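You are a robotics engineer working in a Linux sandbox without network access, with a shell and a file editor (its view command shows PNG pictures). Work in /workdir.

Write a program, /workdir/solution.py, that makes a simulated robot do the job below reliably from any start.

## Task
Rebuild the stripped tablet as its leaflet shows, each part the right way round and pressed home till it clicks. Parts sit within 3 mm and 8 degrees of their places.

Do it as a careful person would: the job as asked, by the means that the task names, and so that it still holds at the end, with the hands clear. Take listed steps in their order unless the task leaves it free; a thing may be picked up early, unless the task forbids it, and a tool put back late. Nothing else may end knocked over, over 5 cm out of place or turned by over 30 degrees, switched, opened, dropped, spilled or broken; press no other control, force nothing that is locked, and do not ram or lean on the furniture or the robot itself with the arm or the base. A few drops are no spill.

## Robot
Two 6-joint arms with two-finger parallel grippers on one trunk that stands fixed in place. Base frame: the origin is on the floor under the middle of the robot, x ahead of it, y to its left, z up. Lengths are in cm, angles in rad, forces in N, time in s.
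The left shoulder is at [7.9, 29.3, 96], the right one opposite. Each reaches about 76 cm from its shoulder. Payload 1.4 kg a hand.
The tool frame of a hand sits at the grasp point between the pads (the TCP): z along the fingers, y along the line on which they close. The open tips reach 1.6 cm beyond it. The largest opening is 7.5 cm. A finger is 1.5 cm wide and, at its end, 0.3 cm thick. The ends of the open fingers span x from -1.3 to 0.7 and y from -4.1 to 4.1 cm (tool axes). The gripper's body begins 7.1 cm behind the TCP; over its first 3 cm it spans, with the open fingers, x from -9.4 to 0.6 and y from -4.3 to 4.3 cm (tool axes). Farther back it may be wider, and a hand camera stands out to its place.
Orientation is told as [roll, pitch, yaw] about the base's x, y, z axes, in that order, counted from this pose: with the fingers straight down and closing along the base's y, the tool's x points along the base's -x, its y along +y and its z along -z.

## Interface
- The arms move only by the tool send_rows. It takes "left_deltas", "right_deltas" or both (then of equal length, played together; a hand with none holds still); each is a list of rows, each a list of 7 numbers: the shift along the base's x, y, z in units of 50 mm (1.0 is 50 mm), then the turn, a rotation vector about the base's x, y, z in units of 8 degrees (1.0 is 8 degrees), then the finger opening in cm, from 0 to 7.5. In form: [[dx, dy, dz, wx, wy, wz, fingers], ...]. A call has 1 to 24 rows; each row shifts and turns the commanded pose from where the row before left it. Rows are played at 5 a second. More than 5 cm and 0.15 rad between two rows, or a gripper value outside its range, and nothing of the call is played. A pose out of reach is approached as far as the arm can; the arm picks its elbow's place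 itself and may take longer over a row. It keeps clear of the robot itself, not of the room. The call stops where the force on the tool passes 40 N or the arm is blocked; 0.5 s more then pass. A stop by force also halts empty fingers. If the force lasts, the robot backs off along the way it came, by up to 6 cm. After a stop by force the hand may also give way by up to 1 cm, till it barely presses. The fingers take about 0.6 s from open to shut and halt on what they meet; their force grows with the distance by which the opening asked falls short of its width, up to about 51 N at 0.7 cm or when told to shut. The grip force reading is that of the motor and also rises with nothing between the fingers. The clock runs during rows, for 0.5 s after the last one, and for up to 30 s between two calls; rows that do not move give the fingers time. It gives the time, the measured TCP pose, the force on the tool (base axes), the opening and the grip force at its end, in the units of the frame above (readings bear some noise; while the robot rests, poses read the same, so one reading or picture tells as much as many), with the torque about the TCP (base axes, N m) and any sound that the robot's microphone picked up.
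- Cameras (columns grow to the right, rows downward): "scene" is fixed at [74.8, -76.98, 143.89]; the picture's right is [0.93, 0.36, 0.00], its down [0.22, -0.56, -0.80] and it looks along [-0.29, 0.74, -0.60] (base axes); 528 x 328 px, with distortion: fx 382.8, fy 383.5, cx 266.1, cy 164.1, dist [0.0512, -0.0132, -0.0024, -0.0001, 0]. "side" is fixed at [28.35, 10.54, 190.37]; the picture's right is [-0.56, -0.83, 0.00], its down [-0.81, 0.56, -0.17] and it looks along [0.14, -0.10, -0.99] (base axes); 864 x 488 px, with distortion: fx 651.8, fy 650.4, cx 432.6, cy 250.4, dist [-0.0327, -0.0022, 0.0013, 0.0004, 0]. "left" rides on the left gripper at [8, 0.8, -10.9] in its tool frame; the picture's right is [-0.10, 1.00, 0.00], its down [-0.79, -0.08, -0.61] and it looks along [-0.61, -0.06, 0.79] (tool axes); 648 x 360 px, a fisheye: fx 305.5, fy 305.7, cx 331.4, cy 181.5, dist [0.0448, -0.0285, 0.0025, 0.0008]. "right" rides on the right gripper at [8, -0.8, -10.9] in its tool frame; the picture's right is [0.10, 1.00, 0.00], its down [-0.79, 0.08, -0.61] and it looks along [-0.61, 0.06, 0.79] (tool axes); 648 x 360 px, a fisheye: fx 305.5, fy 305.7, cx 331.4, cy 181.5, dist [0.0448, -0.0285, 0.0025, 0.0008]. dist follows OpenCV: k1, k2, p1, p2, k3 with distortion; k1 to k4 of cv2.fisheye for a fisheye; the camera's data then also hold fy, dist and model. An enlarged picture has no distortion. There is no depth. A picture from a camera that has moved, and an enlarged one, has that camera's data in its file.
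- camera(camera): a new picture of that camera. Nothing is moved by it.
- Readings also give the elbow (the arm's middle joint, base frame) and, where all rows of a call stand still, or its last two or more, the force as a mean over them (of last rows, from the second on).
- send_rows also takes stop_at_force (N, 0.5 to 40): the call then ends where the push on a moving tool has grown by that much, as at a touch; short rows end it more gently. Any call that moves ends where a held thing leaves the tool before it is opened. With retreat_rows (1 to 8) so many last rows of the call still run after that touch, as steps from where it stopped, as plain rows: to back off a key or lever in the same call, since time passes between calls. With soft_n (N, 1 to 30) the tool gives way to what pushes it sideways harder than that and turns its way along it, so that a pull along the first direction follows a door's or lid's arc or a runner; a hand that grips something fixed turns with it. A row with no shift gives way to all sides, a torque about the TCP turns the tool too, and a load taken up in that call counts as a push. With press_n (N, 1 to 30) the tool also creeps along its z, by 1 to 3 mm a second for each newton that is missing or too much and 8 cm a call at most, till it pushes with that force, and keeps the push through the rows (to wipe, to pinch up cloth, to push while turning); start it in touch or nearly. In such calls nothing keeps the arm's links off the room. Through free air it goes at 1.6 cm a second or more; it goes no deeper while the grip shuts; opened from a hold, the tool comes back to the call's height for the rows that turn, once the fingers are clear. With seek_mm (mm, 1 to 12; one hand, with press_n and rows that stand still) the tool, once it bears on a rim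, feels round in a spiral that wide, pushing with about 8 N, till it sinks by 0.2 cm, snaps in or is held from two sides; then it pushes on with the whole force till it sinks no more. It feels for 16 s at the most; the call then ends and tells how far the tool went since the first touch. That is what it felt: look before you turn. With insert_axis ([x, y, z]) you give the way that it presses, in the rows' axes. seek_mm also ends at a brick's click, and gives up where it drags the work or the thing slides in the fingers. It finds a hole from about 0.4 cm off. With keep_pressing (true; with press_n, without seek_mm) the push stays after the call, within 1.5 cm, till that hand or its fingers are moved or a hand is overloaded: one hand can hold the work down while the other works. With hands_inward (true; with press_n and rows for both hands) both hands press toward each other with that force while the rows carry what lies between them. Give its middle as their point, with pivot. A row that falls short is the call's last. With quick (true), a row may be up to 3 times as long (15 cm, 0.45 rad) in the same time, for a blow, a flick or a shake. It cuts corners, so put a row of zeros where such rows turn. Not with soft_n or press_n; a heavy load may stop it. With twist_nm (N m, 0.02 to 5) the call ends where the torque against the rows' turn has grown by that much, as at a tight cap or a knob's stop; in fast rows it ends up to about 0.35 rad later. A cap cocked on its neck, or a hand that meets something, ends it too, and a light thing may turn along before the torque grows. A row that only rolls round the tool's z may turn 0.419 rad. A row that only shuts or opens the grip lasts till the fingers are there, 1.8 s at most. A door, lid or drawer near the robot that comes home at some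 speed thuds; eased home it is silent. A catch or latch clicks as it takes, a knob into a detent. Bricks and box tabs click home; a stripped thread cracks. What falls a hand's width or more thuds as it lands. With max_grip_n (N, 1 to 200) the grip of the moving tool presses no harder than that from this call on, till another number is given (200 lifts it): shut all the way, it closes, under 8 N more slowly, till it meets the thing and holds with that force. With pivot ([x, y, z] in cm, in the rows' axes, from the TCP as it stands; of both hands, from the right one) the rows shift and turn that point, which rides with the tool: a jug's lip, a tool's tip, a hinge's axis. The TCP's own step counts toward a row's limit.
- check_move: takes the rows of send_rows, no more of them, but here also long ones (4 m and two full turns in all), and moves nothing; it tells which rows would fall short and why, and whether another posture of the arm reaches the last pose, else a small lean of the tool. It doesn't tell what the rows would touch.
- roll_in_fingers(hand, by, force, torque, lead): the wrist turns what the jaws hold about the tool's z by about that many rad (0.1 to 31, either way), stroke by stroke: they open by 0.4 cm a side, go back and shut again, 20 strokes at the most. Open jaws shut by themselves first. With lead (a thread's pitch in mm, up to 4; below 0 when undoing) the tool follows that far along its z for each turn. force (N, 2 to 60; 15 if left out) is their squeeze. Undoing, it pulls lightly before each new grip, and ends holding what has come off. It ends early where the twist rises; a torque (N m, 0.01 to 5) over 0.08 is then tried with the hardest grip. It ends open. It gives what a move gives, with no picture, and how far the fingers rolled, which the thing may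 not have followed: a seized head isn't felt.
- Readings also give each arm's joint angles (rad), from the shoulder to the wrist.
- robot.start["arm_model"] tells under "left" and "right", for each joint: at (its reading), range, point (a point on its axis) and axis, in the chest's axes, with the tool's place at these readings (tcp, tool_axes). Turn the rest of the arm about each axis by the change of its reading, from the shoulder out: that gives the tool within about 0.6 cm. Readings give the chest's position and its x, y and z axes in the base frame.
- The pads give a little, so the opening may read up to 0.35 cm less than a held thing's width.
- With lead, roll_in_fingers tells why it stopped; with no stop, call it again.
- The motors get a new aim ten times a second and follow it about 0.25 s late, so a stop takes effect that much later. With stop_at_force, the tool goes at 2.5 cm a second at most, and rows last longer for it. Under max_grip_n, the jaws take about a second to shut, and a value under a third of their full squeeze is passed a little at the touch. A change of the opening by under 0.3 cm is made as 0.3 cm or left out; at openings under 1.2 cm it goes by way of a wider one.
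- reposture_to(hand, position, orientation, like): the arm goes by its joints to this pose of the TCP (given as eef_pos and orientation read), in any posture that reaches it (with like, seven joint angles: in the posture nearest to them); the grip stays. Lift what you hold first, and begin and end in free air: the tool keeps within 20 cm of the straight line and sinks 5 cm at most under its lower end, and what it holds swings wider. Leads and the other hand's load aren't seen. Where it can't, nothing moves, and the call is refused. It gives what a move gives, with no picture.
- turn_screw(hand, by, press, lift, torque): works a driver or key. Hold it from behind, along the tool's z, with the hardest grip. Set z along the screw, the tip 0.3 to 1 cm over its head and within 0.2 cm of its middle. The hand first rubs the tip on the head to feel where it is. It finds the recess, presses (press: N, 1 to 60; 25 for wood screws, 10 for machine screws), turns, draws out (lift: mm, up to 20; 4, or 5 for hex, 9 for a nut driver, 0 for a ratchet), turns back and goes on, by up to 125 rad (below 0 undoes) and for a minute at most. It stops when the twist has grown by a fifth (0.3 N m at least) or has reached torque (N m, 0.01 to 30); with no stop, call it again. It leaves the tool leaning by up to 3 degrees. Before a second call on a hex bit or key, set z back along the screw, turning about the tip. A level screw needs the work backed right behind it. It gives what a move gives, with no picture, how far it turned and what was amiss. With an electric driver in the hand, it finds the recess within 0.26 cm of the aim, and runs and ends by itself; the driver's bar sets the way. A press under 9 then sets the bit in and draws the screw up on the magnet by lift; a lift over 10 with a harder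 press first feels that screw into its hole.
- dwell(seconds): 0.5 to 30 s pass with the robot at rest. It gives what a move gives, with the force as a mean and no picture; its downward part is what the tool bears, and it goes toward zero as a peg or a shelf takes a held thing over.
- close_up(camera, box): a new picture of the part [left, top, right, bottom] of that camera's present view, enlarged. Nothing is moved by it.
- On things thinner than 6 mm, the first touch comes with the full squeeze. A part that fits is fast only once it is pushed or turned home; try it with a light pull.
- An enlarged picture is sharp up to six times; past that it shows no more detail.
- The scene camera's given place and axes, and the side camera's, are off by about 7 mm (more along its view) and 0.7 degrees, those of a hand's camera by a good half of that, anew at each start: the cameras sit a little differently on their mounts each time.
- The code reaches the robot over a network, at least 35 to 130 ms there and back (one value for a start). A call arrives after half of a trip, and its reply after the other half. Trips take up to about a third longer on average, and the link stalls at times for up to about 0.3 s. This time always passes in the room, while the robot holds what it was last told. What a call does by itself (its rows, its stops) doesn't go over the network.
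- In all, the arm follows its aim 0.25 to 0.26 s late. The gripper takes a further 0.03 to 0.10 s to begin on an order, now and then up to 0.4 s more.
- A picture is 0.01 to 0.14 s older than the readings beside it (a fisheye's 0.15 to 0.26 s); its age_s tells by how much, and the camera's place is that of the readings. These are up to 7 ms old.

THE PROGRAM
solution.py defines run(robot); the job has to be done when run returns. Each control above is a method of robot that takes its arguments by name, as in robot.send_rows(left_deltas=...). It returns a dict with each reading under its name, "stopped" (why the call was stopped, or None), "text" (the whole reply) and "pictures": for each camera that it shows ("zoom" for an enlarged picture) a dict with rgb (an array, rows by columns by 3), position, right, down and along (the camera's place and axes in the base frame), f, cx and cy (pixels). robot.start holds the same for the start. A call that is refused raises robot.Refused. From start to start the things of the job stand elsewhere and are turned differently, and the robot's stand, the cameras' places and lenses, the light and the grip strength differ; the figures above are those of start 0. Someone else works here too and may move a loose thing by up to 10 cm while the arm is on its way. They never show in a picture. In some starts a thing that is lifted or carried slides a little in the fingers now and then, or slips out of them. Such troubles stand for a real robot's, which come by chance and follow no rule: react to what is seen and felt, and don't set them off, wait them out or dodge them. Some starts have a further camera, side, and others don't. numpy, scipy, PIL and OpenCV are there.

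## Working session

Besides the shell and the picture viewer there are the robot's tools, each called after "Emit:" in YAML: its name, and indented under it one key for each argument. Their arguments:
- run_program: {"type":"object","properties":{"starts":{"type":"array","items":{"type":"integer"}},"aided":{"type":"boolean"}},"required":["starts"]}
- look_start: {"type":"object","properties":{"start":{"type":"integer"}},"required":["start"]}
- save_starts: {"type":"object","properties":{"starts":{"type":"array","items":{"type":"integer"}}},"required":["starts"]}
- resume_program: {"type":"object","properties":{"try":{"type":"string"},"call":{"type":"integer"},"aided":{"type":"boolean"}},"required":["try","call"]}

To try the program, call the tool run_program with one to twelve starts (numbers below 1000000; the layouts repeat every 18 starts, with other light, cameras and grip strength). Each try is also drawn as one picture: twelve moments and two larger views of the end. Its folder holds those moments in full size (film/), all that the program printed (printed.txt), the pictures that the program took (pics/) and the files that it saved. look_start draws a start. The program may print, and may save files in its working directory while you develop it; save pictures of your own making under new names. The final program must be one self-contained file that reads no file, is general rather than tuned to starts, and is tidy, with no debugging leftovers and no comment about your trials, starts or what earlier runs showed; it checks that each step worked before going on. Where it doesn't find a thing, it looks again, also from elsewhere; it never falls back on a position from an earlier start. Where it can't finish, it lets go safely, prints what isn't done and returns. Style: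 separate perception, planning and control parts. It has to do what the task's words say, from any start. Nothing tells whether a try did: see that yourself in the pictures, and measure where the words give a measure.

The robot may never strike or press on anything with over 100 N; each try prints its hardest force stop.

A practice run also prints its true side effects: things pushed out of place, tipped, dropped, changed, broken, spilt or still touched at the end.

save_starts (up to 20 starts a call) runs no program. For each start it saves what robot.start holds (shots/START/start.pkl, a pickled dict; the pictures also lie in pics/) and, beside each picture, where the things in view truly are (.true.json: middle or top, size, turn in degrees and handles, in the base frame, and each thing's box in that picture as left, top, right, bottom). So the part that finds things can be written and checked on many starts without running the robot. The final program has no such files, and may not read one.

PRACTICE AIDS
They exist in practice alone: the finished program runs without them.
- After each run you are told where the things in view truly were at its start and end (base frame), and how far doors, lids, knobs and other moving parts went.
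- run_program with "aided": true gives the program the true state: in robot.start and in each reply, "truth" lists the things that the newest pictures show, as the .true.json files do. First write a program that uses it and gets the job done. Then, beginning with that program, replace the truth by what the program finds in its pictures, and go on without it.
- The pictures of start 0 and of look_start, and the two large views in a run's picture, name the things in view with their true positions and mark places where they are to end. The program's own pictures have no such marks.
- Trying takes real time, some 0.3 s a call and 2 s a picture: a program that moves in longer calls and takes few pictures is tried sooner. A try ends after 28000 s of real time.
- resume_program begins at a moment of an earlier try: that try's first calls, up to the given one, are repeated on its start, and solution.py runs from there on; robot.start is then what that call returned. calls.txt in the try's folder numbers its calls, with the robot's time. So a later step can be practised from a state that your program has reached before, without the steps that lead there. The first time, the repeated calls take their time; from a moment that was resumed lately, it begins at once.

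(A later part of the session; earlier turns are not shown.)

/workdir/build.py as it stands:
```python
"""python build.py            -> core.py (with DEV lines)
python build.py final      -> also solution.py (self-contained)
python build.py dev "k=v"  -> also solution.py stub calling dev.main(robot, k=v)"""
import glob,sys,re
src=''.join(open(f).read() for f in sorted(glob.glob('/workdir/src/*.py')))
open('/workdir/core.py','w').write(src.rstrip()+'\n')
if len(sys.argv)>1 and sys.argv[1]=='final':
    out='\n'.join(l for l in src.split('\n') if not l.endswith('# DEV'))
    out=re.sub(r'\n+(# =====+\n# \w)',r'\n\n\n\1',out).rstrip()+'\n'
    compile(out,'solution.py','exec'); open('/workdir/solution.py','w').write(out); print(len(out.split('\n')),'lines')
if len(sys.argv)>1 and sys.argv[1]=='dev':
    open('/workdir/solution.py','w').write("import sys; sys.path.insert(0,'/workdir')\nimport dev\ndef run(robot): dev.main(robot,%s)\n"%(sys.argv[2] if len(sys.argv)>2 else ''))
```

View /workdir/v/last.png

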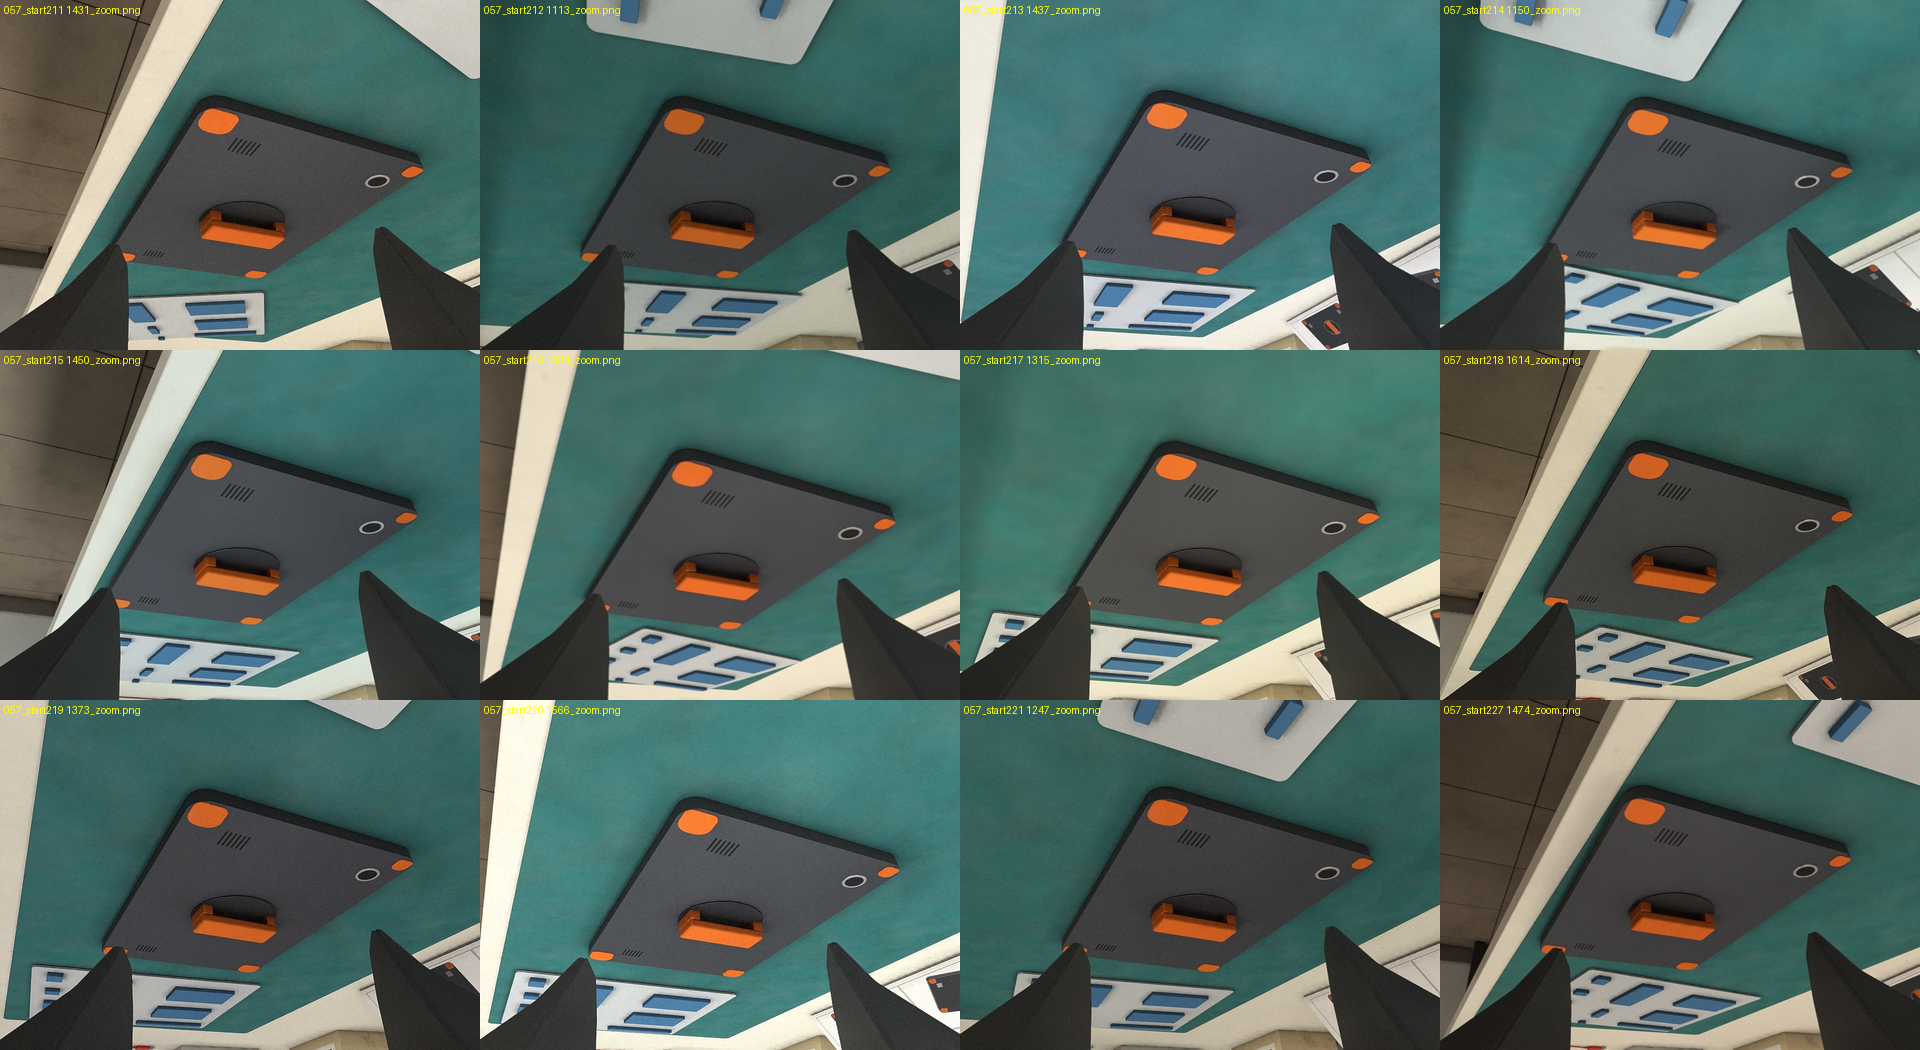

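```bash
cd /workdir; python build.py final; python tidy.py; diff final_054.py solution.py; cp solution.py final_058.py; ls runs | sed 's/.*start//' | sort -n | uniq | awk '$1>=222' | tr '\n' ' '
```

```text
2816 lines
once: []
once names: []
once attrs: []
imports: []
long: []
words: [(894, '"""The standard deviation that is left in the error."""')]
blank: [] trail []
1851c1851,1852
<         self.send(aims + aims[-1:])
---
>         pause = 4 if np.ptp(path, axis=0).max() > 0.1 else 1    # after a long move the joints are slow to arrive
>         self.send(aims + aims[-1:] * pause)
227 100010 
```

Emit:
run_program:
  starts: [230,231,232,233,234,235,236,237,238,239,240,241]

```text
start 230: the program ran to its end; ended at 1676 s after 1167 calls; force stops 0; side effects: none; picture: runs/058_start230/film.png
truly, at the start (base frame, cm): tablet main board middle [43.7, -5.9, 75.6], turned -84.0 degrees; tablet socket board middle [44.7, -15.6, 75.7], turned -84.0 degrees; large shield can middle [36.9, -3.1, 75.5], turned -84.0 degrees; small shield can middle [37.4, -8.2, 75.5], turned -84.0 degrees; copper heat sink middle [38.1, -14.9, 75.5], turned -84.0 degrees; tablet ribbon middle [55.4, -19.2, 75.6], turned -84.0 degrees; rear camera middle [24.6, 48.5, 75.8], turned -78.0 degrees; selfie camera middle [25.4, 44.3, 75.7], turned -78.0 degrees; modem middle [38.7, -21.8, 75.6], turned -84.0 degrees; headphone socket middle [26.3, 40.0, 75.7], turned -78.0 degrees; vibration motor middle [45.2, -21.4, 75.6], turned -84.0 degrees; antenna middle [27.4, 35.0, 75.7], turned -78.0 degrees; antenna middle [32.7, 37.6, 75.7], turned -78.0 degrees; tablet speaker middle [30.6, 47.8, 75.8], turned -78.0 degrees; tablet speaker middle [31.6, 42.9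, 75.8], turned -78.0 degrees; tablet battery middle [57.2, 25.4, 74.5], turned -51.0 degrees
truly, at the end (base frame, cm): tablet main board middle [44.5, 17.9, 74.7], turned -90.0 degrees; tablet socket board middle [32.5, 18.0, 74.8], turned -91.0 degrees; large shield can middle [45.1, 19.3, 75.0], turned -90.0 degrees; small shield can middle [45.1, 16.1, 75.0], turned -90.0 degrees; copper heat sink middle [45.1, 17.9, 75.3], turned -90.0 degrees; tablet ribbon middle [38.0, 17.9, 75.0], turned -90.0 degrees; rear camera middle [44.7, 27.1, 74.9], turned -90.0 degrees; selfie camera middle [45.3, 24.3, 74.8], turned -89.0 degrees; modem middle [40.5, 27.3, 74.8], turned -90.0 degrees; headphone socket middle [39.3, 7.3, 74.9], turned -91.0 degrees; vibration motor middle [38.1, 9.5, 74.8], turned -94.0 degrees; antenna middle [42.7, 8.3, 74.8], turned -90.0 degrees; antenna middle [45.7, 10.5, 74.8], turned -90.0 degrees; tablet speaker middle [34.1, 8.8, 74.9], turned -90.0 degrees; tablet speaker middle [34.1, 27.2, 74.9], turned -90.0 degrees; tablet battery middle [37.9, 21.9, 74.9], turned -90.0 degrees
Done: every part has clicked home.

start 231: the program ran to its end; ended at 2170 s after 1594 calls; force stops 0; side effects: none; picture: runs/058_start231/film.png
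truly, at the start (base frame, cm): tablet main board middle [51.3, -5.1, 75.6], turned -85.0 degrees; tablet socket board middle [52.1, -14.8, 75.7], turned -85.0 degrees; large shield can middle [44.6, -2.2, 75.5], turned -85.0 degrees; small shield can middle [45.0, -7.3, 75.5], turned -85.0 degrees; copper heat sink middle [45.5, -14.0, 75.5], turned -85.0 degrees; tablet ribbon middle [62.8, -18.7, 75.6], turned -85.0 degrees; rear camera middle [38.4, 54.4, 75.8], turned -95.0 degrees; selfie camera middle [38.0, 50.1, 75.7], turned -95.0 degrees; modem middle [46.0, -20.9, 75.6], turned -85.0 degrees; headphone socket middle [37.7, 45.8, 75.7], turned -95.0 degrees; vibration motor middle [52.5, -20.7, 75.6], turned -85.0 degrees; antenna middle [37.2, 40.6, 75.7], turned -95.0 degrees; antenna middle [43.1, 41.7, 75.7], turned -95.0 degrees; tablet speaker middle [44.0, 52.0, 75.8], turned -95.0 degrees; tablet speaker middle [43.5, 47.0, 75.8], turned -95.0 degrees; tablet battery middle [64.1, -6.8, 75.7], turned 144.0 degrees
truly, at the end (base frame, cm): tablet main board middle [56.8, 18.3, 74.7], turned -92.0 degrees; tablet socket board middle [44.8, 18.7, 74.8], turned -92.0 degrees; large shield can middle [57.5, 19.7, 75.0], turned -92.0 degrees; small shield can middle [57.4, 16.5, 75.0], turned -92.0 degrees; copper heat sink middle [57.4, 18.3, 75.3], turned -92.0 degrees; tablet ribbon middle [50.3, 18.5, 75.0], turned -92.0 degrees; rear camera middle [57.3, 27.5, 74.9], turned -92.0 degrees; selfie camera middle [57.9, 24.7, 74.8], turned -92.0 degrees; modem middle [53.2, 27.8, 74.8], turned -92.0 degrees; headphone socket middle [51.3, 7.9, 74.9], turned -93.0 degrees; vibration motor middle [50.2, 10.1, 74.8], turned -91.0 degrees; antenna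 middle [54.7, 8.8, 74.8], turned -91.0 degrees; antenna middle [57.8, 10.9, 74.8], turned -93.0 degrees; tablet speaker middle [46.1, 9.4, 74.9], turned -92.0 degrees; tablet speaker middle [46.7, 27.8, 74.9], turned -92.0 degrees; tablet battery middle [50.1, 14.5, 74.9], turned -92.0 degrees
Done: every part has clicked home.

start 232: the program ran to its end; ended at 1644 s after 1173 calls; force stops 0; side effects: none; picture: runs/058_start232/film.png
truly, at the start (base frame, cm): tablet main board middle [41.1, -8.9, 75.6], turned -104.0 degrees; tablet socket board middle [38.7, -18.4, 75.7], turned -104.0 degrees; large shield can middle [35.6, -4.0, 75.5], turned -104.0 degrees; small shield can middle [34.3, -9.0, 75.5], turned -104.0 degrees; copper heat sink middle [32.7, -15.5, 75.5], turned -104.0 degrees; tablet ribbon middle [47.7, -25.3, 75.6], turned -104.0 degrees; rear camera middle [24.3, 42.6, 75.8], turned -86.0 degrees; selfie camera middle [24.5, 38.3, 75.7], turned -86.0 degrees; modem middle [31.1, -22.2, 75.6], turned -104.0 degrees; headphone socket middle [24.8, 34.0, 75.7], turned -86.0 degrees; vibration motor middle [37.4, -24.1, 75.6], turned -104.0 degrees; antenna middle [25.1, 28.8, 75.7], turned -86.0 degrees; antenna middle [30.7, 30.7, 75.7], turned -86.0 degrees; tablet speaker middle [30.1, 41.1, 75.8], turned -86.0 degrees; tablet speaker middle [30.4, 36.1, 75.8], turned -86.0 degrees; tablet battery middle [50.4, -13.9, 75.7], turned 55.0 degrees
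truly, at the end (base frame, cm): tablet main board middle [44.4, 12.9, 74.7], turned -90.0 degrees; tablet socket board middle [32.4, 12.9, 74.8], turned -90.0 degrees; large shield can middle [45.0, 14.3, 75.0], turned -90.0 degrees; small shield can middle [45.0, 11.1, 75.0], turned -90.0 degrees; copper heat sink middle [45.0, 12.9, 75.3], turned -90.0 degrees; tablet ribbon middle [37.9, 12.9, 75.0], turned -90.0 degrees; rear camera middle [44.6, 22.1, 74.9], turned -90.0 degrees; selfie camera middle [45.2, 19.3, 74.8], turned -91.0 degrees; modem middle [40.4, 22.3, 74.8], turned -90.0 degrees; headphone socket middle [39.2, 2.3, 74.9], turned -91.0 degrees; vibration motor middle [38.0, 4.5, 74.8], turned -91.0 degrees; antenna middle [42.6, 3.3, 74.8], turned -90.0 degrees; antenna middle [45.6, 5.5, 74.8], turned -90.0 degrees; tablet speaker middle [34.0, 3.7, 74.9], turned -90.0 degrees; tablet speaker middle [34.0, 22.1, 74.9], turned -90.0 degrees; tablet battery middle [37.8, 8.9, 74.9], turned -91.0 degrees
Done: every part has clicked home.

start 233: the program ran to its end; ended at 1994 s after 1372 calls; force stops 0; side effects: none; picture: runs/058_start233/film.png
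truly, at the start (base frame, cm): tablet main board middle [47.5, -29.6, 75.6], turned -89.0 degrees; tablet socket board middle [47.7, -39.3, 75.7], turned -89.0 degrees; large shield can middle [41.0, -26.1, 75.5], turned -89.0 degrees; small shield can middle [41.1, -31.3, 75.5], turned -89.0 degrees; copper heat sink middle [41.2, -38.0, 75.5], turned -89.0 degrees; tablet ribbon middle [58.1, -43.8, 75.6], turned -89.0 degrees; rear camera middle [37.5, 35.6, 75.8], turned -90.0 degrees; selfie camera middle [37.5, 31.3, 75.7], turned -90.0 degrees; modem middle [41.3, -44.9, 75.6], turned -89.0 degrees; headphone socket middle [37.6, 27.0, 75.7], turned -90.0 degrees; vibration motor middle [47.8, -45.1, 75.6], turned -89.0 degrees; antenna middle [37.6, 21.8, 75.7], turned -90.0 degrees; antenna middle [43.3, 23.4, 75.7], turned -90.0 degrees; tablet speaker middle [43.3, 33.8, 75.8], turned -90.0 degrees; tablet speaker middle [43.3, 28.8, 75.8], turned -90.0 degrees; tablet battery middle [47.3, -23.0, 75.4], turned 93.0 degrees
truly, at the end (base frame, cm): tablet main board middle [58.2, -2.1, 74.7], turned -90.0 degrees; tablet socket board middle [46.2, -2.1, 74.8], turned -90.0 degrees; large shield can middle [58.8, -0.7, 75.0], turned -90.0 degrees; small shield can middle [58.8, -3.9, 75.0], turned -90.0 degrees; copper heat sink middle [58.8, -2.1, 75.3], turned -89.0 degrees; tablet ribbon middle [51.6, -2.1, 75.0], turned -90.0 degrees; rear camera middle [58.4, 7.1, 74.9], turned -90.0 degrees; selfie camera middle [59.0, 4.3, 74.8], turned -90.0 degrees; modem middle [54.2, 7.3, 74.8], turned -90.0 degrees; headphone socket middle [53.0, -12.7, 74.9], turned -91.0 degrees; vibration motor middle [51.8, -10.5, 74.8], turned -89.0 degrees; antenna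 middle [56.4, -11.7, 74.8], turned -90.0 degrees; antenna middle [59.4, -9.5, 74.8], turned -90.0 degrees; tablet speaker middle [47.8, -11.3, 74.9], turned -90.0 degrees; tablet speaker middle [47.8, 7.1, 74.9], turned -90.0 degrees; tablet battery middle [51.6, 1.9, 74.9], turned -90.0 degrees
Done: every part has clicked home.

start 234: the program ran to its end; ended at 1946 s after 1385 calls; force stops 0; side effects: none; picture: runs/058_start234/film.png
truly, at the start (base frame, cm): tablet main board middle [55.5, -11.2, 75.6], turned -104.0 degrees; tablet socket board middle [53.0, -20.7, 75.7], turned -104.0 degrees; large shield can middle [50.0, -6.2, 75.5], turned -104.0 degrees; small shield can middle [48.7, -11.3, 75.5], turned -104.0 degrees; copper heat sink middle [47.1, -17.8, 75.5], turned -104.0 degrees; tablet ribbon middle [61.9, -27.9, 75.6], turned -106.0 degrees; rear camera middle [42.3, 49.1, 75.8], turned -80.0 degrees; selfie camera middle [43.1, 45.0, 75.7], turned -80.0 degrees; modem middle [45.4, -24.4, 75.6], turned -104.0 degrees; headphone socket middle [43.8, 40.7, 75.7], turned -80.0 degrees; vibration motor middle [51.6, -26.3, 75.6], turned -104.0 degrees; antenna middle [44.8, 35.6, 75.7], turned -80.0 degrees; antenna middle [50.2, 38.1, 75.7], turned -80.0 degrees; tablet speaker middle [48.3, 48.3, 75.8], turned -80.0 degrees; tablet speaker middle [49.2, 43.4, 75.8], turned -80.0 degrees; tablet battery middle [63.9, -22.6, 75.7], turned 30.0 degrees
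truly, at the end (base frame, cm): tablet main board middle [58.1, 13.2, 74.7], turned -89.0 degrees; tablet socket board middle [46.1, 13.1, 74.8], turned -90.0 degrees; large shield can middle [58.7, 14.6, 75.0], turned -90.0 degrees; small shield can middle [58.8, 11.4, 75.0], turned -90.0 degrees; copper heat sink middle [58.7, 13.2, 75.3], turned -90.0 degrees; tablet ribbon middle [51.6, 13.2, 75.0], turned -89.0 degrees; rear camera middle [58.3, 22.4, 74.9], turned -89.0 degrees; selfie camera middle [58.9, 19.6, 74.8], turned -90.0 degrees; modem middle [54.1, 22.6, 74.8], turned -90.0 degrees; headphone socket middle [53.0, 2.6, 74.9], turned -91.0 degrees; vibration motor middle [51.8, 4.8, 74.8], turned -90.0 degrees; antenna middle [59.4, 5.8, 74.8], turned -91.0 degrees; antenna middle [56.4, 3.6, 74.8], turned -90.0 degrees; tablet speaker middle [47.8, 3.9, 74.9], turned -89.0 degrees; tablet speaker middle [47.7, 22.3, 74.9], turned -90.0 degrees; tablet battery middle [51.6, 9.2, 74.9], turned -90.0 degrees
Done: every part has clicked home.

start 235: the program ran to its end; ended at 1754 s after 1253 calls; force stops 0; side effects: none; picture: runs/058_start235/film.png
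truly, at the start (base frame, cm): tablet main board middle [35.1, -15.2, 75.6], turned -90.0 degrees; tablet socket board middle [35.1, -25.0, 75.7], turned -90.0 degrees; large shield can middle [28.6, -11.7, 75.5], turned -90.0 degrees; small shield can middle [28.6, -16.9, 75.5], turned -90.0 degrees; copper heat sink middle [28.6, -23.6, 75.5], turned -90.0 degrees; tablet ribbon middle [45.5, -29.6, 75.6], turned -90.0 degrees; rear camera middle [27.3, 49.4, 75.8], turned -94.0 degrees; selfie camera middle [27.0, 45.2, 75.7], turned -94.0 degrees; modem middle [28.6, -30.5, 75.6], turned -90.0 degrees; headphone socket middle [26.7, 40.8, 75.7], turned -94.0 degrees; vibration motor middle [35.1, -30.8, 75.6], turned -90.0 degrees; antenna middle [26.3, 35.7, 75.7], turned -94.0 degrees; antenna middle [32.1, 36.8, 75.7], turned -94.0 degrees; tablet speaker middle [32.9, 47.2, 75.8], turned -94.0 degrees; tablet speaker middle [32.5, 42.2, 75.8], turned -94.0 degrees; tablet battery middle [28.5, 7.6, 74.9], turned -143.0 degrees
truly, at the end (base frame, cm): tablet main board middle [44.6, 7.7, 74.7], turned -90.0 degrees; tablet socket board middle [32.6, 7.7, 74.8], turned -90.0 degrees; large shield can middle [45.2, 9.1, 75.0], turned -90.0 degrees; small shield can middle [45.2, 5.9, 75.0], turned -90.0 degrees; copper heat sink middle [45.2, 7.7, 75.3], turned -90.0 degrees; tablet ribbon middle [38.0, 7.7, 75.0], turned -90.0 degrees; rear camera middle [44.8, 16.9, 74.9], turned -90.0 degrees; selfie camera middle [45.4, 14.1, 74.8], turned -90.0 degrees; modem middle [40.6, 17.1, 74.8], turned -90.0 degrees; headphone socket middle [39.4, -2.9, 74.9], turned -90.0 degrees; vibration motor middle [38.2, -0.7, 74.8], turned -90.0 degrees; antenna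 middle [42.8, -1.9, 74.8], turned -90.0 degrees; antenna middle [45.8, 0.3, 74.8], turned -90.0 degrees; tablet speaker middle [34.2, -1.5, 74.9], turned -90.0 degrees; tablet speaker middle [34.2, 16.9, 74.9], turned -90.0 degrees; tablet battery middle [38.0, 11.7, 74.9], turned -90.0 degrees
Done: every part has clicked home.

start 236: the program ran to its end; ended at 2320 s after 1571 calls; force stops 0; side effects: none; picture: runs/058_start236/film.png
truly, at the start (base frame, cm): tablet main board middle [58.3, -27.3, 75.6], turned -102.0 degrees; tablet socket board middle [56.3, -36.9, 75.7], turned -102.0 degrees; large shield can middle [52.7, -22.6, 75.5], turned -102.0 degrees; small shield can middle [51.6, -27.7, 75.5], turned -102.0 degrees; copper heat sink middle [50.3, -34.3, 75.5], turned -102.0 degrees; tablet ribbon middle [65.5, -43.6, 75.6], turned -102.0 degrees; rear camera middle [48.1, 37.8, 75.8], turned -107.0 degrees; selfie camera middle [46.9, 33.8, 75.7], turned -107.0 degrees; modem middle [48.9, -41.0, 75.6], turned -102.0 degrees; headphone socket middle [45.7, 29.6, 75.7], turned -107.0 degrees; vibration motor middle [55.2, -42.7, 75.6], turned -102.0 degrees; antenna middle [44.2, 24.6, 75.7], turned -107.0 degrees; antenna middle [50.1, 24.5, 75.7], turned -107.0 degrees; tablet speaker middle [53.1, 34.4, 75.8], turned -107.0 degrees; tablet speaker middle [51.7, 29.6, 75.8], turned -107.0 degrees; tablet battery middle [44.4, -16.7, 74.5], turned -90.0 degrees
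truly, at the end (base frame, cm): tablet main board middle [62.4, -1.5, 74.7], turned -86.0 degrees; tablet socket board middle [50.4, -2.3, 74.8], turned -86.0 degrees; large shield can middle [62.9, -0.1, 75.0], turned -86.0 degrees; small shield can middle [63.1, -3.3, 75.0], turned -86.0 degrees; copper heat sink middle [63.0, -1.5, 75.3], turned -86.0 degrees; tablet ribbon middle [55.8, -1.9, 75.0], turned -86.0 degrees; rear camera middle [62.0, 7.7, 74.9], turned -87.0 degrees; selfie camera middle [62.8, 4.9, 74.8], turned -87.0 degrees; modem middle [57.8, 7.6, 74.8], turned -86.0 degrees; headphone socket middle [57.8, -12.4, 74.9], turned -87.0 degrees; vibration motor middle [56.5, -10.3, 74.8], turned -87.0 degrees; antenna middle [61.2, -11.2, 74.8], turned -86.0 degrees; antenna middle [64.0, -8.8, 74.8], turned -86.0 degrees; tablet speaker middle [52.6, -11.4, 74.9], turned -86.0 degrees; tablet speaker middle [51.4, 7.0, 74.9], turned -86.0 degrees; tablet battery middle [56.0, -5.9, 74.9], turned -86.0 degrees
Done: every part has clicked home.

start 237: the program ran to its end; ended at 1674 s after 1148 calls; force stops 0; side effects: none; picture: runs/058_start237/film.png
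truly, at the start (base frame, cm): tablet main board middle [41.5, -26.3, 75.6], turned -87.0 degrees; tablet socket board middle [42.1, -36.1, 75.7], turned -87.0 degrees; large shield can middle [34.8, -23.3, 75.5], turned -87.0 degrees; small shield can middle [35.1, -28.5, 75.5], turned -87.0 degrees; copper heat sink middle [35.5, -35.2, 75.5], turned -87.0 degrees; tablet ribbon middle [52.7, -40.2, 75.6], turned -87.0 degrees; rear camera middle [36.6, 33.0, 75.8], turned -91.0 degrees; selfie camera middle [36.5, 28.7, 75.7], turned -91.0 degrees; modem middle [36.0, -42.1, 75.6], turned -87.0 degrees; headphone socket middle [36.4, 24.4, 75.7], turned -91.0 degrees; vibration motor middle [42.5, -42.0, 75.6], turned -87.0 degrees; antenna middle [36.3, 19.2, 75.7], turned -91.0 degrees; antenna middle [42.1, 20.6, 75.7], turned -91.0 degrees; tablet speaker middle [42.3, 31.0, 75.8], turned -91.0 degrees; tablet speaker middle [42.2, 26.0, 75.8], turned -91.0 degrees; tablet battery middle [41.1, -1.8, 75.0], turned 21.0 degrees
truly, at the end (base frame, cm): tablet main board middle [51.6, -2.3, 74.7], turned -89.0 degrees; tablet socket board middle [39.6, -2.4, 74.8], turned -90.0 degrees; large shield can middle [52.2, -0.9, 75.0], turned -88.0 degrees; small shield can middle [52.2, -4.1, 75.0], turned -90.0 degrees; copper heat sink middle [52.2, -2.3, 75.3], turned -90.0 degrees; tablet ribbon middle [45.0, -2.4, 75.0], turned -89.0 degrees; rear camera middle [51.7, 6.9, 74.9], turned -90.0 degrees; selfie camera middle [52.3, 4.1, 74.8], turned -88.0 degrees; modem middle [47.5, 7.0, 74.8], turned -90.0 degrees; headphone socket middle [46.5, -13.0, 74.9], turned -89.0 degrees; vibration motor middle [45.3, -10.8, 74.8], turned -89.0 degrees; antenna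 middle [49.9, -11.9, 74.8], turned -89.0 degrees; antenna middle [52.8, -9.7, 74.8], turned -89.0 degrees; tablet speaker middle [41.3, -11.6, 74.9], turned -90.0 degrees; tablet speaker middle [41.1, 6.8, 74.9], turned -89.0 degrees; tablet battery middle [45.0, -6.4, 74.9], turned -89.0 degrees
Done: every part has clicked home.

start 238: the program ran to its end; ended at 2008 s after 1421 calls; force stops 0; side effects: none; picture: runs/058_start238/film.png
truly, at the start (base frame, cm): tablet main board middle [45.9, -16.8, 75.6], turned -90.0 degrees; tablet socket board middle [45.9, -26.6, 75.7], turned -90.0 degrees; large shield can middle [39.4, -13.4, 75.5], turned -90.0 degrees; small shield can middle [39.4, -18.6, 75.5], turned -90.0 degrees; copper heat sink middle [39.4, -25.3, 75.5], turned -90.0 degrees; tablet ribbon middle [56.3, -31.2, 75.6], turned -90.0 degrees; rear camera middle [40.2, 46.2, 75.8], turned -86.0 degrees; selfie camera middle [40.5, 41.9, 75.7], turned -86.0 degrees; modem middle [39.4, -32.2, 75.6], turned -90.0 degrees; headphone socket middle [40.9, 37.6, 75.7], turned -86.0 degrees; vibration motor middle [45.9, -32.5, 75.6], turned -90.0 degrees; antenna middle [41.2, 32.4, 75.7], turned -86.0 degrees; antenna middle [46.9, 34.4, 75.7], turned -86.0 degrees; tablet speaker middle [46.1, 44.8, 75.8], turned -86.0 degrees; tablet speaker middle [46.5, 39.8, 75.8], turned -86.0 degrees; tablet battery middle [70.9, 15.0, 74.5], turned -169.0 degrees
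truly, at the end (base frame, cm): tablet main board middle [59.0, 7.9, 74.7], turned -91.0 degrees; tablet socket board middle [47.0, 8.0, 74.8], turned -90.0 degrees; large shield can middle [59.6, 9.3, 75.0], turned -90.0 degrees; small shield can middle [59.6, 6.1, 75.0], turned -91.0 degrees; copper heat sink middle [59.6, 7.9, 75.3], turned -91.0 degrees; tablet ribbon middle [52.5, 8.0, 75.0], turned -90.0 degrees; rear camera middle [59.3, 17.1, 74.9], turned -91.0 degrees; selfie camera middle [59.9, 14.3, 74.8], turned -90.0 degrees; modem middle [55.1, 17.4, 74.8], turned -90.0 degrees; headphone socket middle [53.8, -2.6, 74.9], turned -91.0 degrees; vibration motor middle [52.6, -0.4, 74.8], turned -91.0 degrees; antenna middle [60.2, 0.5, 74.8], turned -91.0 degrees; antenna middle [57.2, -1.6, 74.8], turned -90.0 degrees; tablet speaker middle [48.6, -1.2, 74.9], turned -90.0 degrees; tablet speaker middle [48.7, 17.2, 74.9], turned -89.0 degrees; tablet battery middle [52.5, 12.0, 74.9], turned -90.0 degrees
Done: every part has clicked home.

start 239: the program ran to its end; ended at 1535 s after 1100 calls; force stops 0; side effects: none; picture: runs/058_start239/film.png
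truly, at the start (base frame, cm): tablet main board middle [42.6, -27.5, 75.6], turned -86.0 degrees; tablet socket board middle [43.3, -37.2, 75.7], turned -86.0 degrees; large shield can middle [35.9, -24.5, 75.5], turned -86.0 degrees; small shield can middle [36.2, -29.7, 75.5], turned -86.0 degrees; copper heat sink middle [36.7, -36.4, 75.5], turned -86.0 degrees; tablet ribbon middle [54.0, -41.1, 75.6], turned -86.0 degrees; rear camera middle [33.3, 28.8, 75.8], turned -88.0 degrees; selfie camera middle [33.5, 24.6, 75.7], turned -88.0 degrees; modem middle [37.2, -43.2, 75.6], turned -86.0 degrees; headphone socket middle [33.6, 20.3, 75.7], turned -88.0 degrees; vibration motor middle [43.7, -43.1, 75.6], turned -86.0 degrees; antenna middle [33.7, 15.1, 75.7], turned -88.0 degrees; antenna middle [39.4, 16.8, 75.7], turned -88.0 degrees; tablet speaker middle [39.1, 27.2, 75.8], turned -88.0 degrees; tablet speaker middle [39.3, 22.2, 75.8], turned -88.0 degrees; tablet battery middle [56.5, -19.8, 75.2], turned 28.0 degrees
truly, at the end (base frame, cm): tablet main board middle [49.5, -1.9, 74.7], turned -90.0 degrees; tablet socket board middle [37.5, -1.8, 74.8], turned -90.0 degrees; large shield can middle [50.1, -0.5, 75.0], turned -90.0 degrees; small shield can middle [50.1, -3.7, 75.0], turned -90.0 degrees; copper heat sink middle [50.1, -1.9, 75.3], turned -91.0 degrees; tablet ribbon middle [42.9, -1.8, 75.0], turned -90.0 degrees; rear camera middle [49.7, 7.3, 74.9], turned -90.0 degrees; selfie camera middle [50.3, 4.5, 74.8], turned -91.0 degrees; modem middle [45.5, 7.6, 74.8], turned -90.0 degrees; headphone socket middle [44.2, -12.4, 74.9], turned -91.0 degrees; vibration motor middle [43.0, -10.2, 74.8], turned -90.0 degrees; antenna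 middle [47.6, -11.4, 74.8], turned -90.0 degrees; antenna middle [50.6, -9.3, 74.8], turned -91.0 degrees; tablet speaker middle [39.0, -11.0, 74.9], turned -90.0 degrees; tablet speaker middle [39.1, 7.4, 74.9], turned -90.0 degrees; tablet battery middle [42.8, -5.8, 74.9], turned -90.0 degrees
Done: every part has clicked home.

start 240: the program ran to its end; ended at 1801 s after 1250 calls; force stops 0; side effects: none; picture: runs/058_start240/film.png
truly, at the start (base frame, cm): tablet main board middle [43.2, -22.1, 75.6], turned -94.0 degrees; tablet socket board middle [42.5, -31.8, 75.7], turned -94.0 degrees; large shield can middle [37.0, -18.2, 75.5], turned -94.0 degrees; small shield can middle [36.6, -23.4, 75.5], turned -94.0 degrees; copper heat sink middle [36.2, -30.0, 75.5], turned -94.0 degrees; tablet ribbon middle [52.5, -37.2, 75.6], turned -94.0 degrees; rear camera middle [33.5, 35.3, 75.8], turned -86.0 degrees; selfie camera middle [33.8, 31.1, 75.7], turned -86.0 degrees; modem middle [35.7, -36.9, 75.6], turned -94.0 degrees; headphone socket middle [34.1, 26.7, 75.7], turned -86.0 degrees; vibration motor middle [42.1, -37.7, 75.6], turned -94.0 degrees; antenna middle [34.5, 21.5, 75.7], turned -86.0 degrees; antenna middle [40.1, 23.5, 75.7], turned -86.0 degrees; tablet speaker middle [39.4, 33.9, 75.8], turned -86.0 degrees; tablet speaker middle [39.7, 28.9, 75.8], turned -86.0 degrees; tablet battery middle [45.5, 9.2, 75.1], turned -43.0 degrees
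truly, at the end (base frame, cm): tablet main board middle [53.6, 2.0, 74.7], turned -92.0 degrees; tablet socket board middle [41.6, 2.5, 74.8], turned -93.0 degrees; large shield can middle [54.3, 3.3, 75.0], turned -92.0 degrees; small shield can middle [54.1, 0.1, 75.0], turned -92.0 degrees; copper heat sink middle [54.2, 1.9, 75.3], turned -93.0 degrees; tablet ribbon middle [47.1, 2.2, 75.0], turned -92.0 degrees; rear camera middle [54.2, 11.2, 74.9], turned -92.0 degrees; selfie camera middle [54.7, 8.3, 74.8], turned -94.0 degrees; modem middle [50.0, 11.5, 74.8], turned -92.0 degrees; headphone socket middle [48.0, -8.4, 74.9], turned -93.0 degrees; vibration motor middle [46.9, -6.2, 74.8], turned -92.0 degrees; antenna middle [51.4, -7.6, 74.8], turned -93.0 degrees; antenna middle [54.5, -5.5, 74.8], turned -92.0 degrees; tablet speaker middle [42.8, -6.8, 74.9], turned -92.0 degrees; tablet speaker middle [43.6, 11.6, 74.9], turned -92.0 degrees; tablet battery middle [47.2, 6.2, 74.9], turned -92.0 degrees
Done: every part has clicked home.

start 241: the program ran to its end; ended at 1934 s after 1447 calls; force stops 0; side effects: none; picture: runs/058_start241/film.png
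truly, at the start (base frame, cm): tablet main board middle [47.2, -3.1, 75.6], turned -84.0 degrees; tablet socket board middle [48.3, -12.8, 75.7], turned -84.0 degrees; large shield can middle [40.3, -0.4, 75.5], turned -84.0 degrees; small shield can middle [40.9, -5.5, 75.5], turned -84.0 degrees; copper heat sink middle [41.7, -12.2, 75.5], turned -84.0 degrees; tablet ribbon middle [59.1, -16.3, 75.6], turned -84.0 degrees; rear camera middle [28.3, 50.2, 75.8], turned -69.0 degrees; selfie camera middle [29.9, 46.2, 75.7], turned -69.0 degrees; modem middle [42.4, -19.1, 75.6], turned -84.0 degrees; headphone socket middle [31.4, 42.2, 75.7], turned -69.0 degrees; vibration motor middle [48.9, -18.7, 75.6], turned -84.0 degrees; antenna middle [33.3, 37.3, 75.7], turned -69.0 degrees; antenna middle [38.1, 40.8, 75.7], turned -69.0 degrees; tablet speaker middle [34.3, 50.5, 75.8], turned -69.0 degrees; tablet speaker middle [36.2, 45.9, 75.8], turned -69.0 degrees; tablet battery middle [61.0, 10.9, 74.5], turned 147.0 degrees
truly, at the end (base frame, cm): tablet main board middle [49.4, 18.0, 74.7], turned -91.0 degrees; tablet socket board middle [37.4, 18.2, 74.8], turned -91.0 degrees; large shield can middle [50.0, 19.4, 75.0], turned -91.0 degrees; small shield can middle [49.9, 16.2, 75.0], turned -91.0 degrees; copper heat sink middle [50.0, 18.0, 75.3], turned -91.0 degrees; tablet ribbon middle [42.8, 18.1, 75.0], turned -91.0 degrees; rear camera middle [49.7, 27.2, 74.9], turned -91.0 degrees; selfie camera middle [50.3, 24.4, 74.8], turned -91.0 degrees; modem middle [45.5, 27.4, 74.8], turned -91.0 degrees; headphone socket middle [44.0, 7.5, 74.9], turned -92.0 degrees; vibration motor middle [42.8, 9.7, 74.8], turned -95.0 degrees; antenna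 middle [50.5, 10.6, 74.8], turned -91.0 degrees; antenna middle [47.4, 8.4, 74.8], turned -91.0 degrees; tablet speaker middle [38.8, 8.9, 74.9], turned -91.0 degrees; tablet speaker middle [39.1, 27.3, 74.9], turned -91.0 degrees; tablet battery middle [42.8, 22.1, 74.9], turned -91.0 degrees
Done: every part has clicked home.
```

```bash
cd /workdir; cmp solution.py final_058.py && echo same; ls; ls runs | tail -15; cat lastv.py; cat batv.py; cat pv.py; sed -n 1,40p chk054.py | cut -c1-200
```

```text
same
__pycache__
a.out
alltrue.txt
am.py
an1.py
an10.py
an11.py
an2.py
an3.py
an4.py
an5.py
an6.py
an7.py
an8.py
an9.py
b.out
ba.py
batv.py
build.py
cal1.py
cal2.py
chk054.py
common.py
core.py
core_old.py
dev.py
devlib.py
e1.py
e10.py
e11.py
e12.py
e13.py
e14.py
e15.py
e16.py
e17.py
e18.py
e19.py
e2.py
e20.py
e21.py
e22.py
e23.py
e24.py
e25.py
e26.py
e27.py
e28.py
e29.py
e3.py
e30.py
e31.py
e32.py
e33.py
e34.py
e35.py
e36.py
e37.py
e38.py
e38b.py
e38c.py
e38d.py
e38e.py
e39.py
e4.py
e40.py
e41.py
e42.py
e43.py
e44.py
e45.py
e46.py
e47.py
e48.py
e49.py
e5.py
e50.py
e6.py
e7.py
e8.py
e9.py
ed.py
endv.py
exp_near.py
exp_pick1.py
final_028.py
final_051.py
final_054.py
final_058.py
fz.out
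geo.py
hb.out
hb.pkl
hb.py
hb2.py
hb3.py
hb4.py
hk_95.py
hk_cover.py
hk_drop.py
hk_kick.py
hk_motor.py
hk_opts.py
hk_rib.py
hk_sway.py
lastv.py
layouts.pkl
lg.py
mont.py
pics
plt.py
pv.py
runs
shots
show.py
sm.py
solution.py
src
src_020
src_022
src_026
src_027
src_029
src_031
src_034
src_036
src_038
src_042
src_050
src_051
src_054
src_057
src_e46
start0
sx.py
t1.py
t10.py
t11.py
t12.py
t13.py
t14.py
t15.py
t16.py
t17.py
t18.py
t19.py
t2.py
t20.py
t21.py
t22.py
t23.py
t24.py
t25.py
t26.py
t27.py
t28.py
t3.py
t30.py
t31.py
t32.py
t33.py
t34.py
t35.py
t36.py
t37.py
t38.py
t39.py
t4.py
t40.py
t41.py
t42.py
t43.py
t44.py
t45.py
t46.pkl
t46.py
t47.py
t48.py
t49.py
t5.py
t50.py
t51.py
t52.py
t53.py
t54.py
t55.py
t56.py
t57.py
t58.py
t59.py
t6.py
t60.py
t61.py
t62.py
t63.py
t64.py
t65.py
t66.py
t67.py
t68.pkl
t68.py
t69.py
t7.py
t70.py
t71.py
t72.py
t73.py
t74.py
t74_0.pkl
t74_1.pkl
t75.py
t76.py
t77.py
t78.py
t79.py
t8.py
t9.py
tidy.py
v
vt.py
xlib.py
057_start220
057_start221
057_start227
058_start230
058_start231
058_start232
058_start233
058_start234
058_start235
058_start236
058_start237
058_start238
058_start239
058_start240
058_start241
import sys,glob,json
from PIL import Image,ImageDraw
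R=sorted(glob.glob('runs/%s_*'%sys.argv[1]),key=lambda r:int(r.split('start')[1]))
W=Image.new('RGB',(4*480,((len(R)+3)//4)*350))
for i,r in enumerate(R):
    P=sorted(glob.glob(r+'/pics/*_zoom.png'),key=lambda f:int(f.split('/')[-1].split('_')[0]))
    high=[f for f in P[-40:] if json.load(open(f[:-4]+'.json'))['position'][2]>95]
    f=(high or P)[-1]; im=Image.open(f).convert('RGB').resize((480,350),Image.LANCZOS)
    ImageDraw.Draw(im).text((4,4),r[5:]+' '+f.split('/')[-1],fill='yellow'); W.paste(im,(i%4*480,i//4*350))
W.save('v/last.png')
import sys,glob,json,numpy as np,cv2
from PIL import Image,ImageDraw
R=sorted(glob.glob('runs/%s_*'%sys.argv[1]),key=lambda r:int(r.split('start')[1]))
W=Image.new('RGB',(4*480,((len(R)+3)//4)*350))
for i,r in enumerate(R):
    P=sorted(glob.glob(r+'/pics/*_zoom.png'),key=lambda f:int(f.split('/')[-1].split('_')[0]))
    J=[json.load(open(f[:-4]+'.json')) for f in P]
    for f,j in zip(P[::-1],J[::-1]):
        if j['position'][2]>95: continue
        h=cv2.cvtColor(cv2.imread(f),cv2.COLOR_BGR2HSV)
        y=((h[...,0]>20)&(h[...,0]<36)&(h[...,1]>120)&(h[...,2]>110)).mean(); o=((h[...,0]>5)&(h[...,0]<17)&(h[...,1]>160)&(h[...,2]>120)).mean()
        g=((h[...,1]<60)&(h[...,2]>130)).mean()
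        if y>0.004 and g>0.3 and o<0.06: break
    im=Image.open(f).convert('RGB').resize((480,350),Image.LANCZOS)
    ImageDraw.Draw(im).text((4,4),r[5:]+' '+f.split('/')[-1],fill='red'); W.paste(im,(i%4*480,i//4*350))
    print(r[5:],'high views:',[ (int(f.split('/')[-1].split('_')[0])) for f,j in zip(P,J) if 93<j['position'][2]<125 and int(f.split('/')[-1].split('_')[0])>70])
W.save('v/bat.png')
"""pv.py RUN start:n[+k] ... : the zoom picture nearest number n (k pictures on) -> v/p.png"""
import sys,glob,re
from PIL import Image,ImageDraw
A=sys.argv[2:]; W=Image.new('RGB',(5*380,((len(A)+4)//5)*270))
for i,a in enumerate(A):
    s,n,k=re.match(r'(\d+):(\d+)([+-]\d+)?',a).groups(); num=lambda f:int(f.split('/')[-1].split('_')[0])
    P=sorted(glob.glob('runs/%s_start%s/pics/*_zoom.png'%(sys.argv[1],s)),key=num)
    f=P[min(range(len(P)),key=lambda j:abs(num(P[j])-int(n)))+int(k or 0)]
    im=Image.open(f).convert('RGB').resize((380,270),Image.LANCZOS); d=ImageDraw.Draw(im); d.rectangle((0,0,70,14),fill='black'); d.text((2,2),'%s:%d'%(s,num(f)),fill='yellow'); W.paste(im,(i%5*380,i//5*270))
W.save('v/p.png')
import numpy as np
from core import SEATS
K=['main board','socket board','large can','small can','heat sink','ribbon','rear camera','selfie camera','modem','headphone socket','motor','antenna','antenna','speaker','speaker','battery']
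D={
200:"62.5 -1.7 -90 50.5 -1.8 -90 63.1 -0.3 -90 63.1 -3.5 -90 63.1 -1.7 -90 56.0 -1.7 -90 62.6 7.5 -89 63.3 4.7 -90 58.4 7.7 -90 57.4 -12.3 -90 56.2 -10.1 -91 60.8 -11.3 -89 63.8 -9.1 -90 52.2 -11.0 -8
201:"53.6 -2.1 -90 41.6 -2.1 -90 54.2 -0.7 -90 54.2 -3.9 -91 54.2 -2.1 -91 47.0 -2.1 -90 53.8 7.1 -90 54.4 4.3 -91 49.6 7.3 -90 48.4 -12.7 -89 47.2 -10.5 -91 51.8 -11.7 -90 54.8 -9.5 -91 43.2 -11.3 -9
202:"58.1 8.1 -90 46.1 8.2 -90 58.7 9.5 -90 58.7 6.3 -89 58.7 8.1 -90 51.5 8.3 -92 58.3 17.3 -90 58.9 14.5 -91 54.1 17.6 -91 52.8 -2.4 -91 51.6 -0.2 -90 56.2 -1.5 -90 59.2 0.7 -90 47.6 -1.0 -91 47.7 1
203:"49.4 -2.1 -90 37.4 -2.1 -90 50.0 -0.7 -91 50.0 -3.9 -90 50.0 -2.1 -90 42.9 -2.1 -90 49.6 7.1 -90 50.2 4.3 -90 45.4 7.3 -90 44.2 -12.7 -91 43.0 -10.5 -90 47.6 -11.7 -91 50.6 -9.5 -90 39.0 -11.3 -9
204:"53.3 3.4 -89 41.3 3.2 -89 53.9 4.8 -89 54.0 1.6 -89 53.9 3.4 -89 46.8 3.3 -89 53.4 12.6 -90 54.1 9.8 -89 49.2 12.7 -89 48.3 -7.3 -90 47.0 -5.1 -89 51.7 -6.3 -88 54.6 -4.0 -89 43.0 -6.0 -90 42.8 1
205:"49.5 17.8 -90 37.5 17.8 -90 50.1 19.2 -90 50.1 16.0 -90 50.1 17.8 -90 43.0 17.8 -90 49.8 27.0 -88 50.4 24.2 -91 45.6 27.2 -90 44.3 7.2 -91 43.1 9.4 -90 50.7 10.4 -91 47.7 8.2 -90 39.1 8.6 -90 39.
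206:"49.2 2.7 -91 37.2 2.8 -91 49.9 4.1 -90 49.8 0.9 -91 49.8 2.7 -90 42.7 2.8 -91 49.5 11.9 -90 50.1 9.1 -90 45.3 12.2 -90 44.0 -7.8 -89 42.8 -5.6 -90 47.4 -6.8 -91 50.4 -4.7 -91 38.8 -6.4 -91 38.9 1
207:"43.9 2.9 -90 31.9 2.8 -90 44.5 4.3 -90 44.6 1.1 -90 44.5 2.9 -90 37.4 2.8 -90 44.1 12.1 -90 44.7 9.3 -90 39.9 12.2 -90 38.8 -7.8 -89 37.6 -5.6 -89 42.2 -6.7 -89 45.2 -4.5 -91 33.6 -6.4 -90 33.5 1
208:"44.4 7.8 -90 32.4 7.9 -90 45.0 9.2 -90 45.0 6.0 -90 45.0 7.8 -90 37.8 7.9 -90 44.6 17.0 -90 45.2 14.2 -90 40.4 17.3 -90 39.1 -2.7 -91 37.9 -0.5 -91 42.5 -1.8 -91 45.5 0.4 -91 33.9 -1.3 -90 34.0 1
209:"61.7 3.7 -85 49.7 2.5 -85 62.1 5.1 -84 62.4 1.9 -86 62.3 3.7 -85 55.1 3.0 -84 61.0 12.8 -84 61.9 10.1 -84 56.8 12.6 -84 57.5 -7.4 -85 56.1 -5.3 -85 63.6 -3.6 -85 60.8 -6.1 -84 52.2 -6.5 -84 50.4 
210:"54.6 13.0 -91 42.6 13.2 -89 55.2 14.4 -90 55.2 11.2 -91 55.2 13.0 -91 48.0 13.1 -90 54.9 22.2 -89 55.5 19.4 -91 50.7 22.5 -90 49.3 2.5 -91 48.1 4.7 -91 52.7 3.5 -89 55.7 5.6 -91 44.1 4.0 -91 44.3
211:"56.4 3.3 -91 44.4 3.6 -91 57.0 4.7 -91 56.9 1.5 -91 57.0 3.3 -92 49.8 3.4 -92 56.8 12.5 -91 57.3 9.7 -90 52.6 12.8 -91 51.0 -7.2 -92 49.8 -5.0 -91 54.4 -6.3 -91 57.4 -4.1 -92 45.8 -5.7 -91 46.2 1
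for n,s in D.items():
    a=np.array(s.split(),float).reshape(-1,3); p=a[:,0]+1j*a[:,1]
    r=np.exp(1j*np.radians(np.median(a[:,2]))); t=p[0]-r*5.4j
    for _ in range(3):
        q=np.array([min((complex(*S.at[:2]) for S in SEATS if S.kind==k),key=lambda c:abs(r*c+t-x)) for k,x in zip(K,p)])
        r=((p-p.mean())*np.conj(q-q.mean())).sum(); r/=abs(r); t=p.mean()-r*q.mean()
    e=abs(r*q+t-p); y=abs(a[:,2]-np.degrees(np.angle(r)))
    print(n,'worst %.1f mm (%s), worst turn %.1f deg, distinct seats %d'%(10*e.max(),K[e.argmax()],y.max(),len(set(zip(K,q)))))
```

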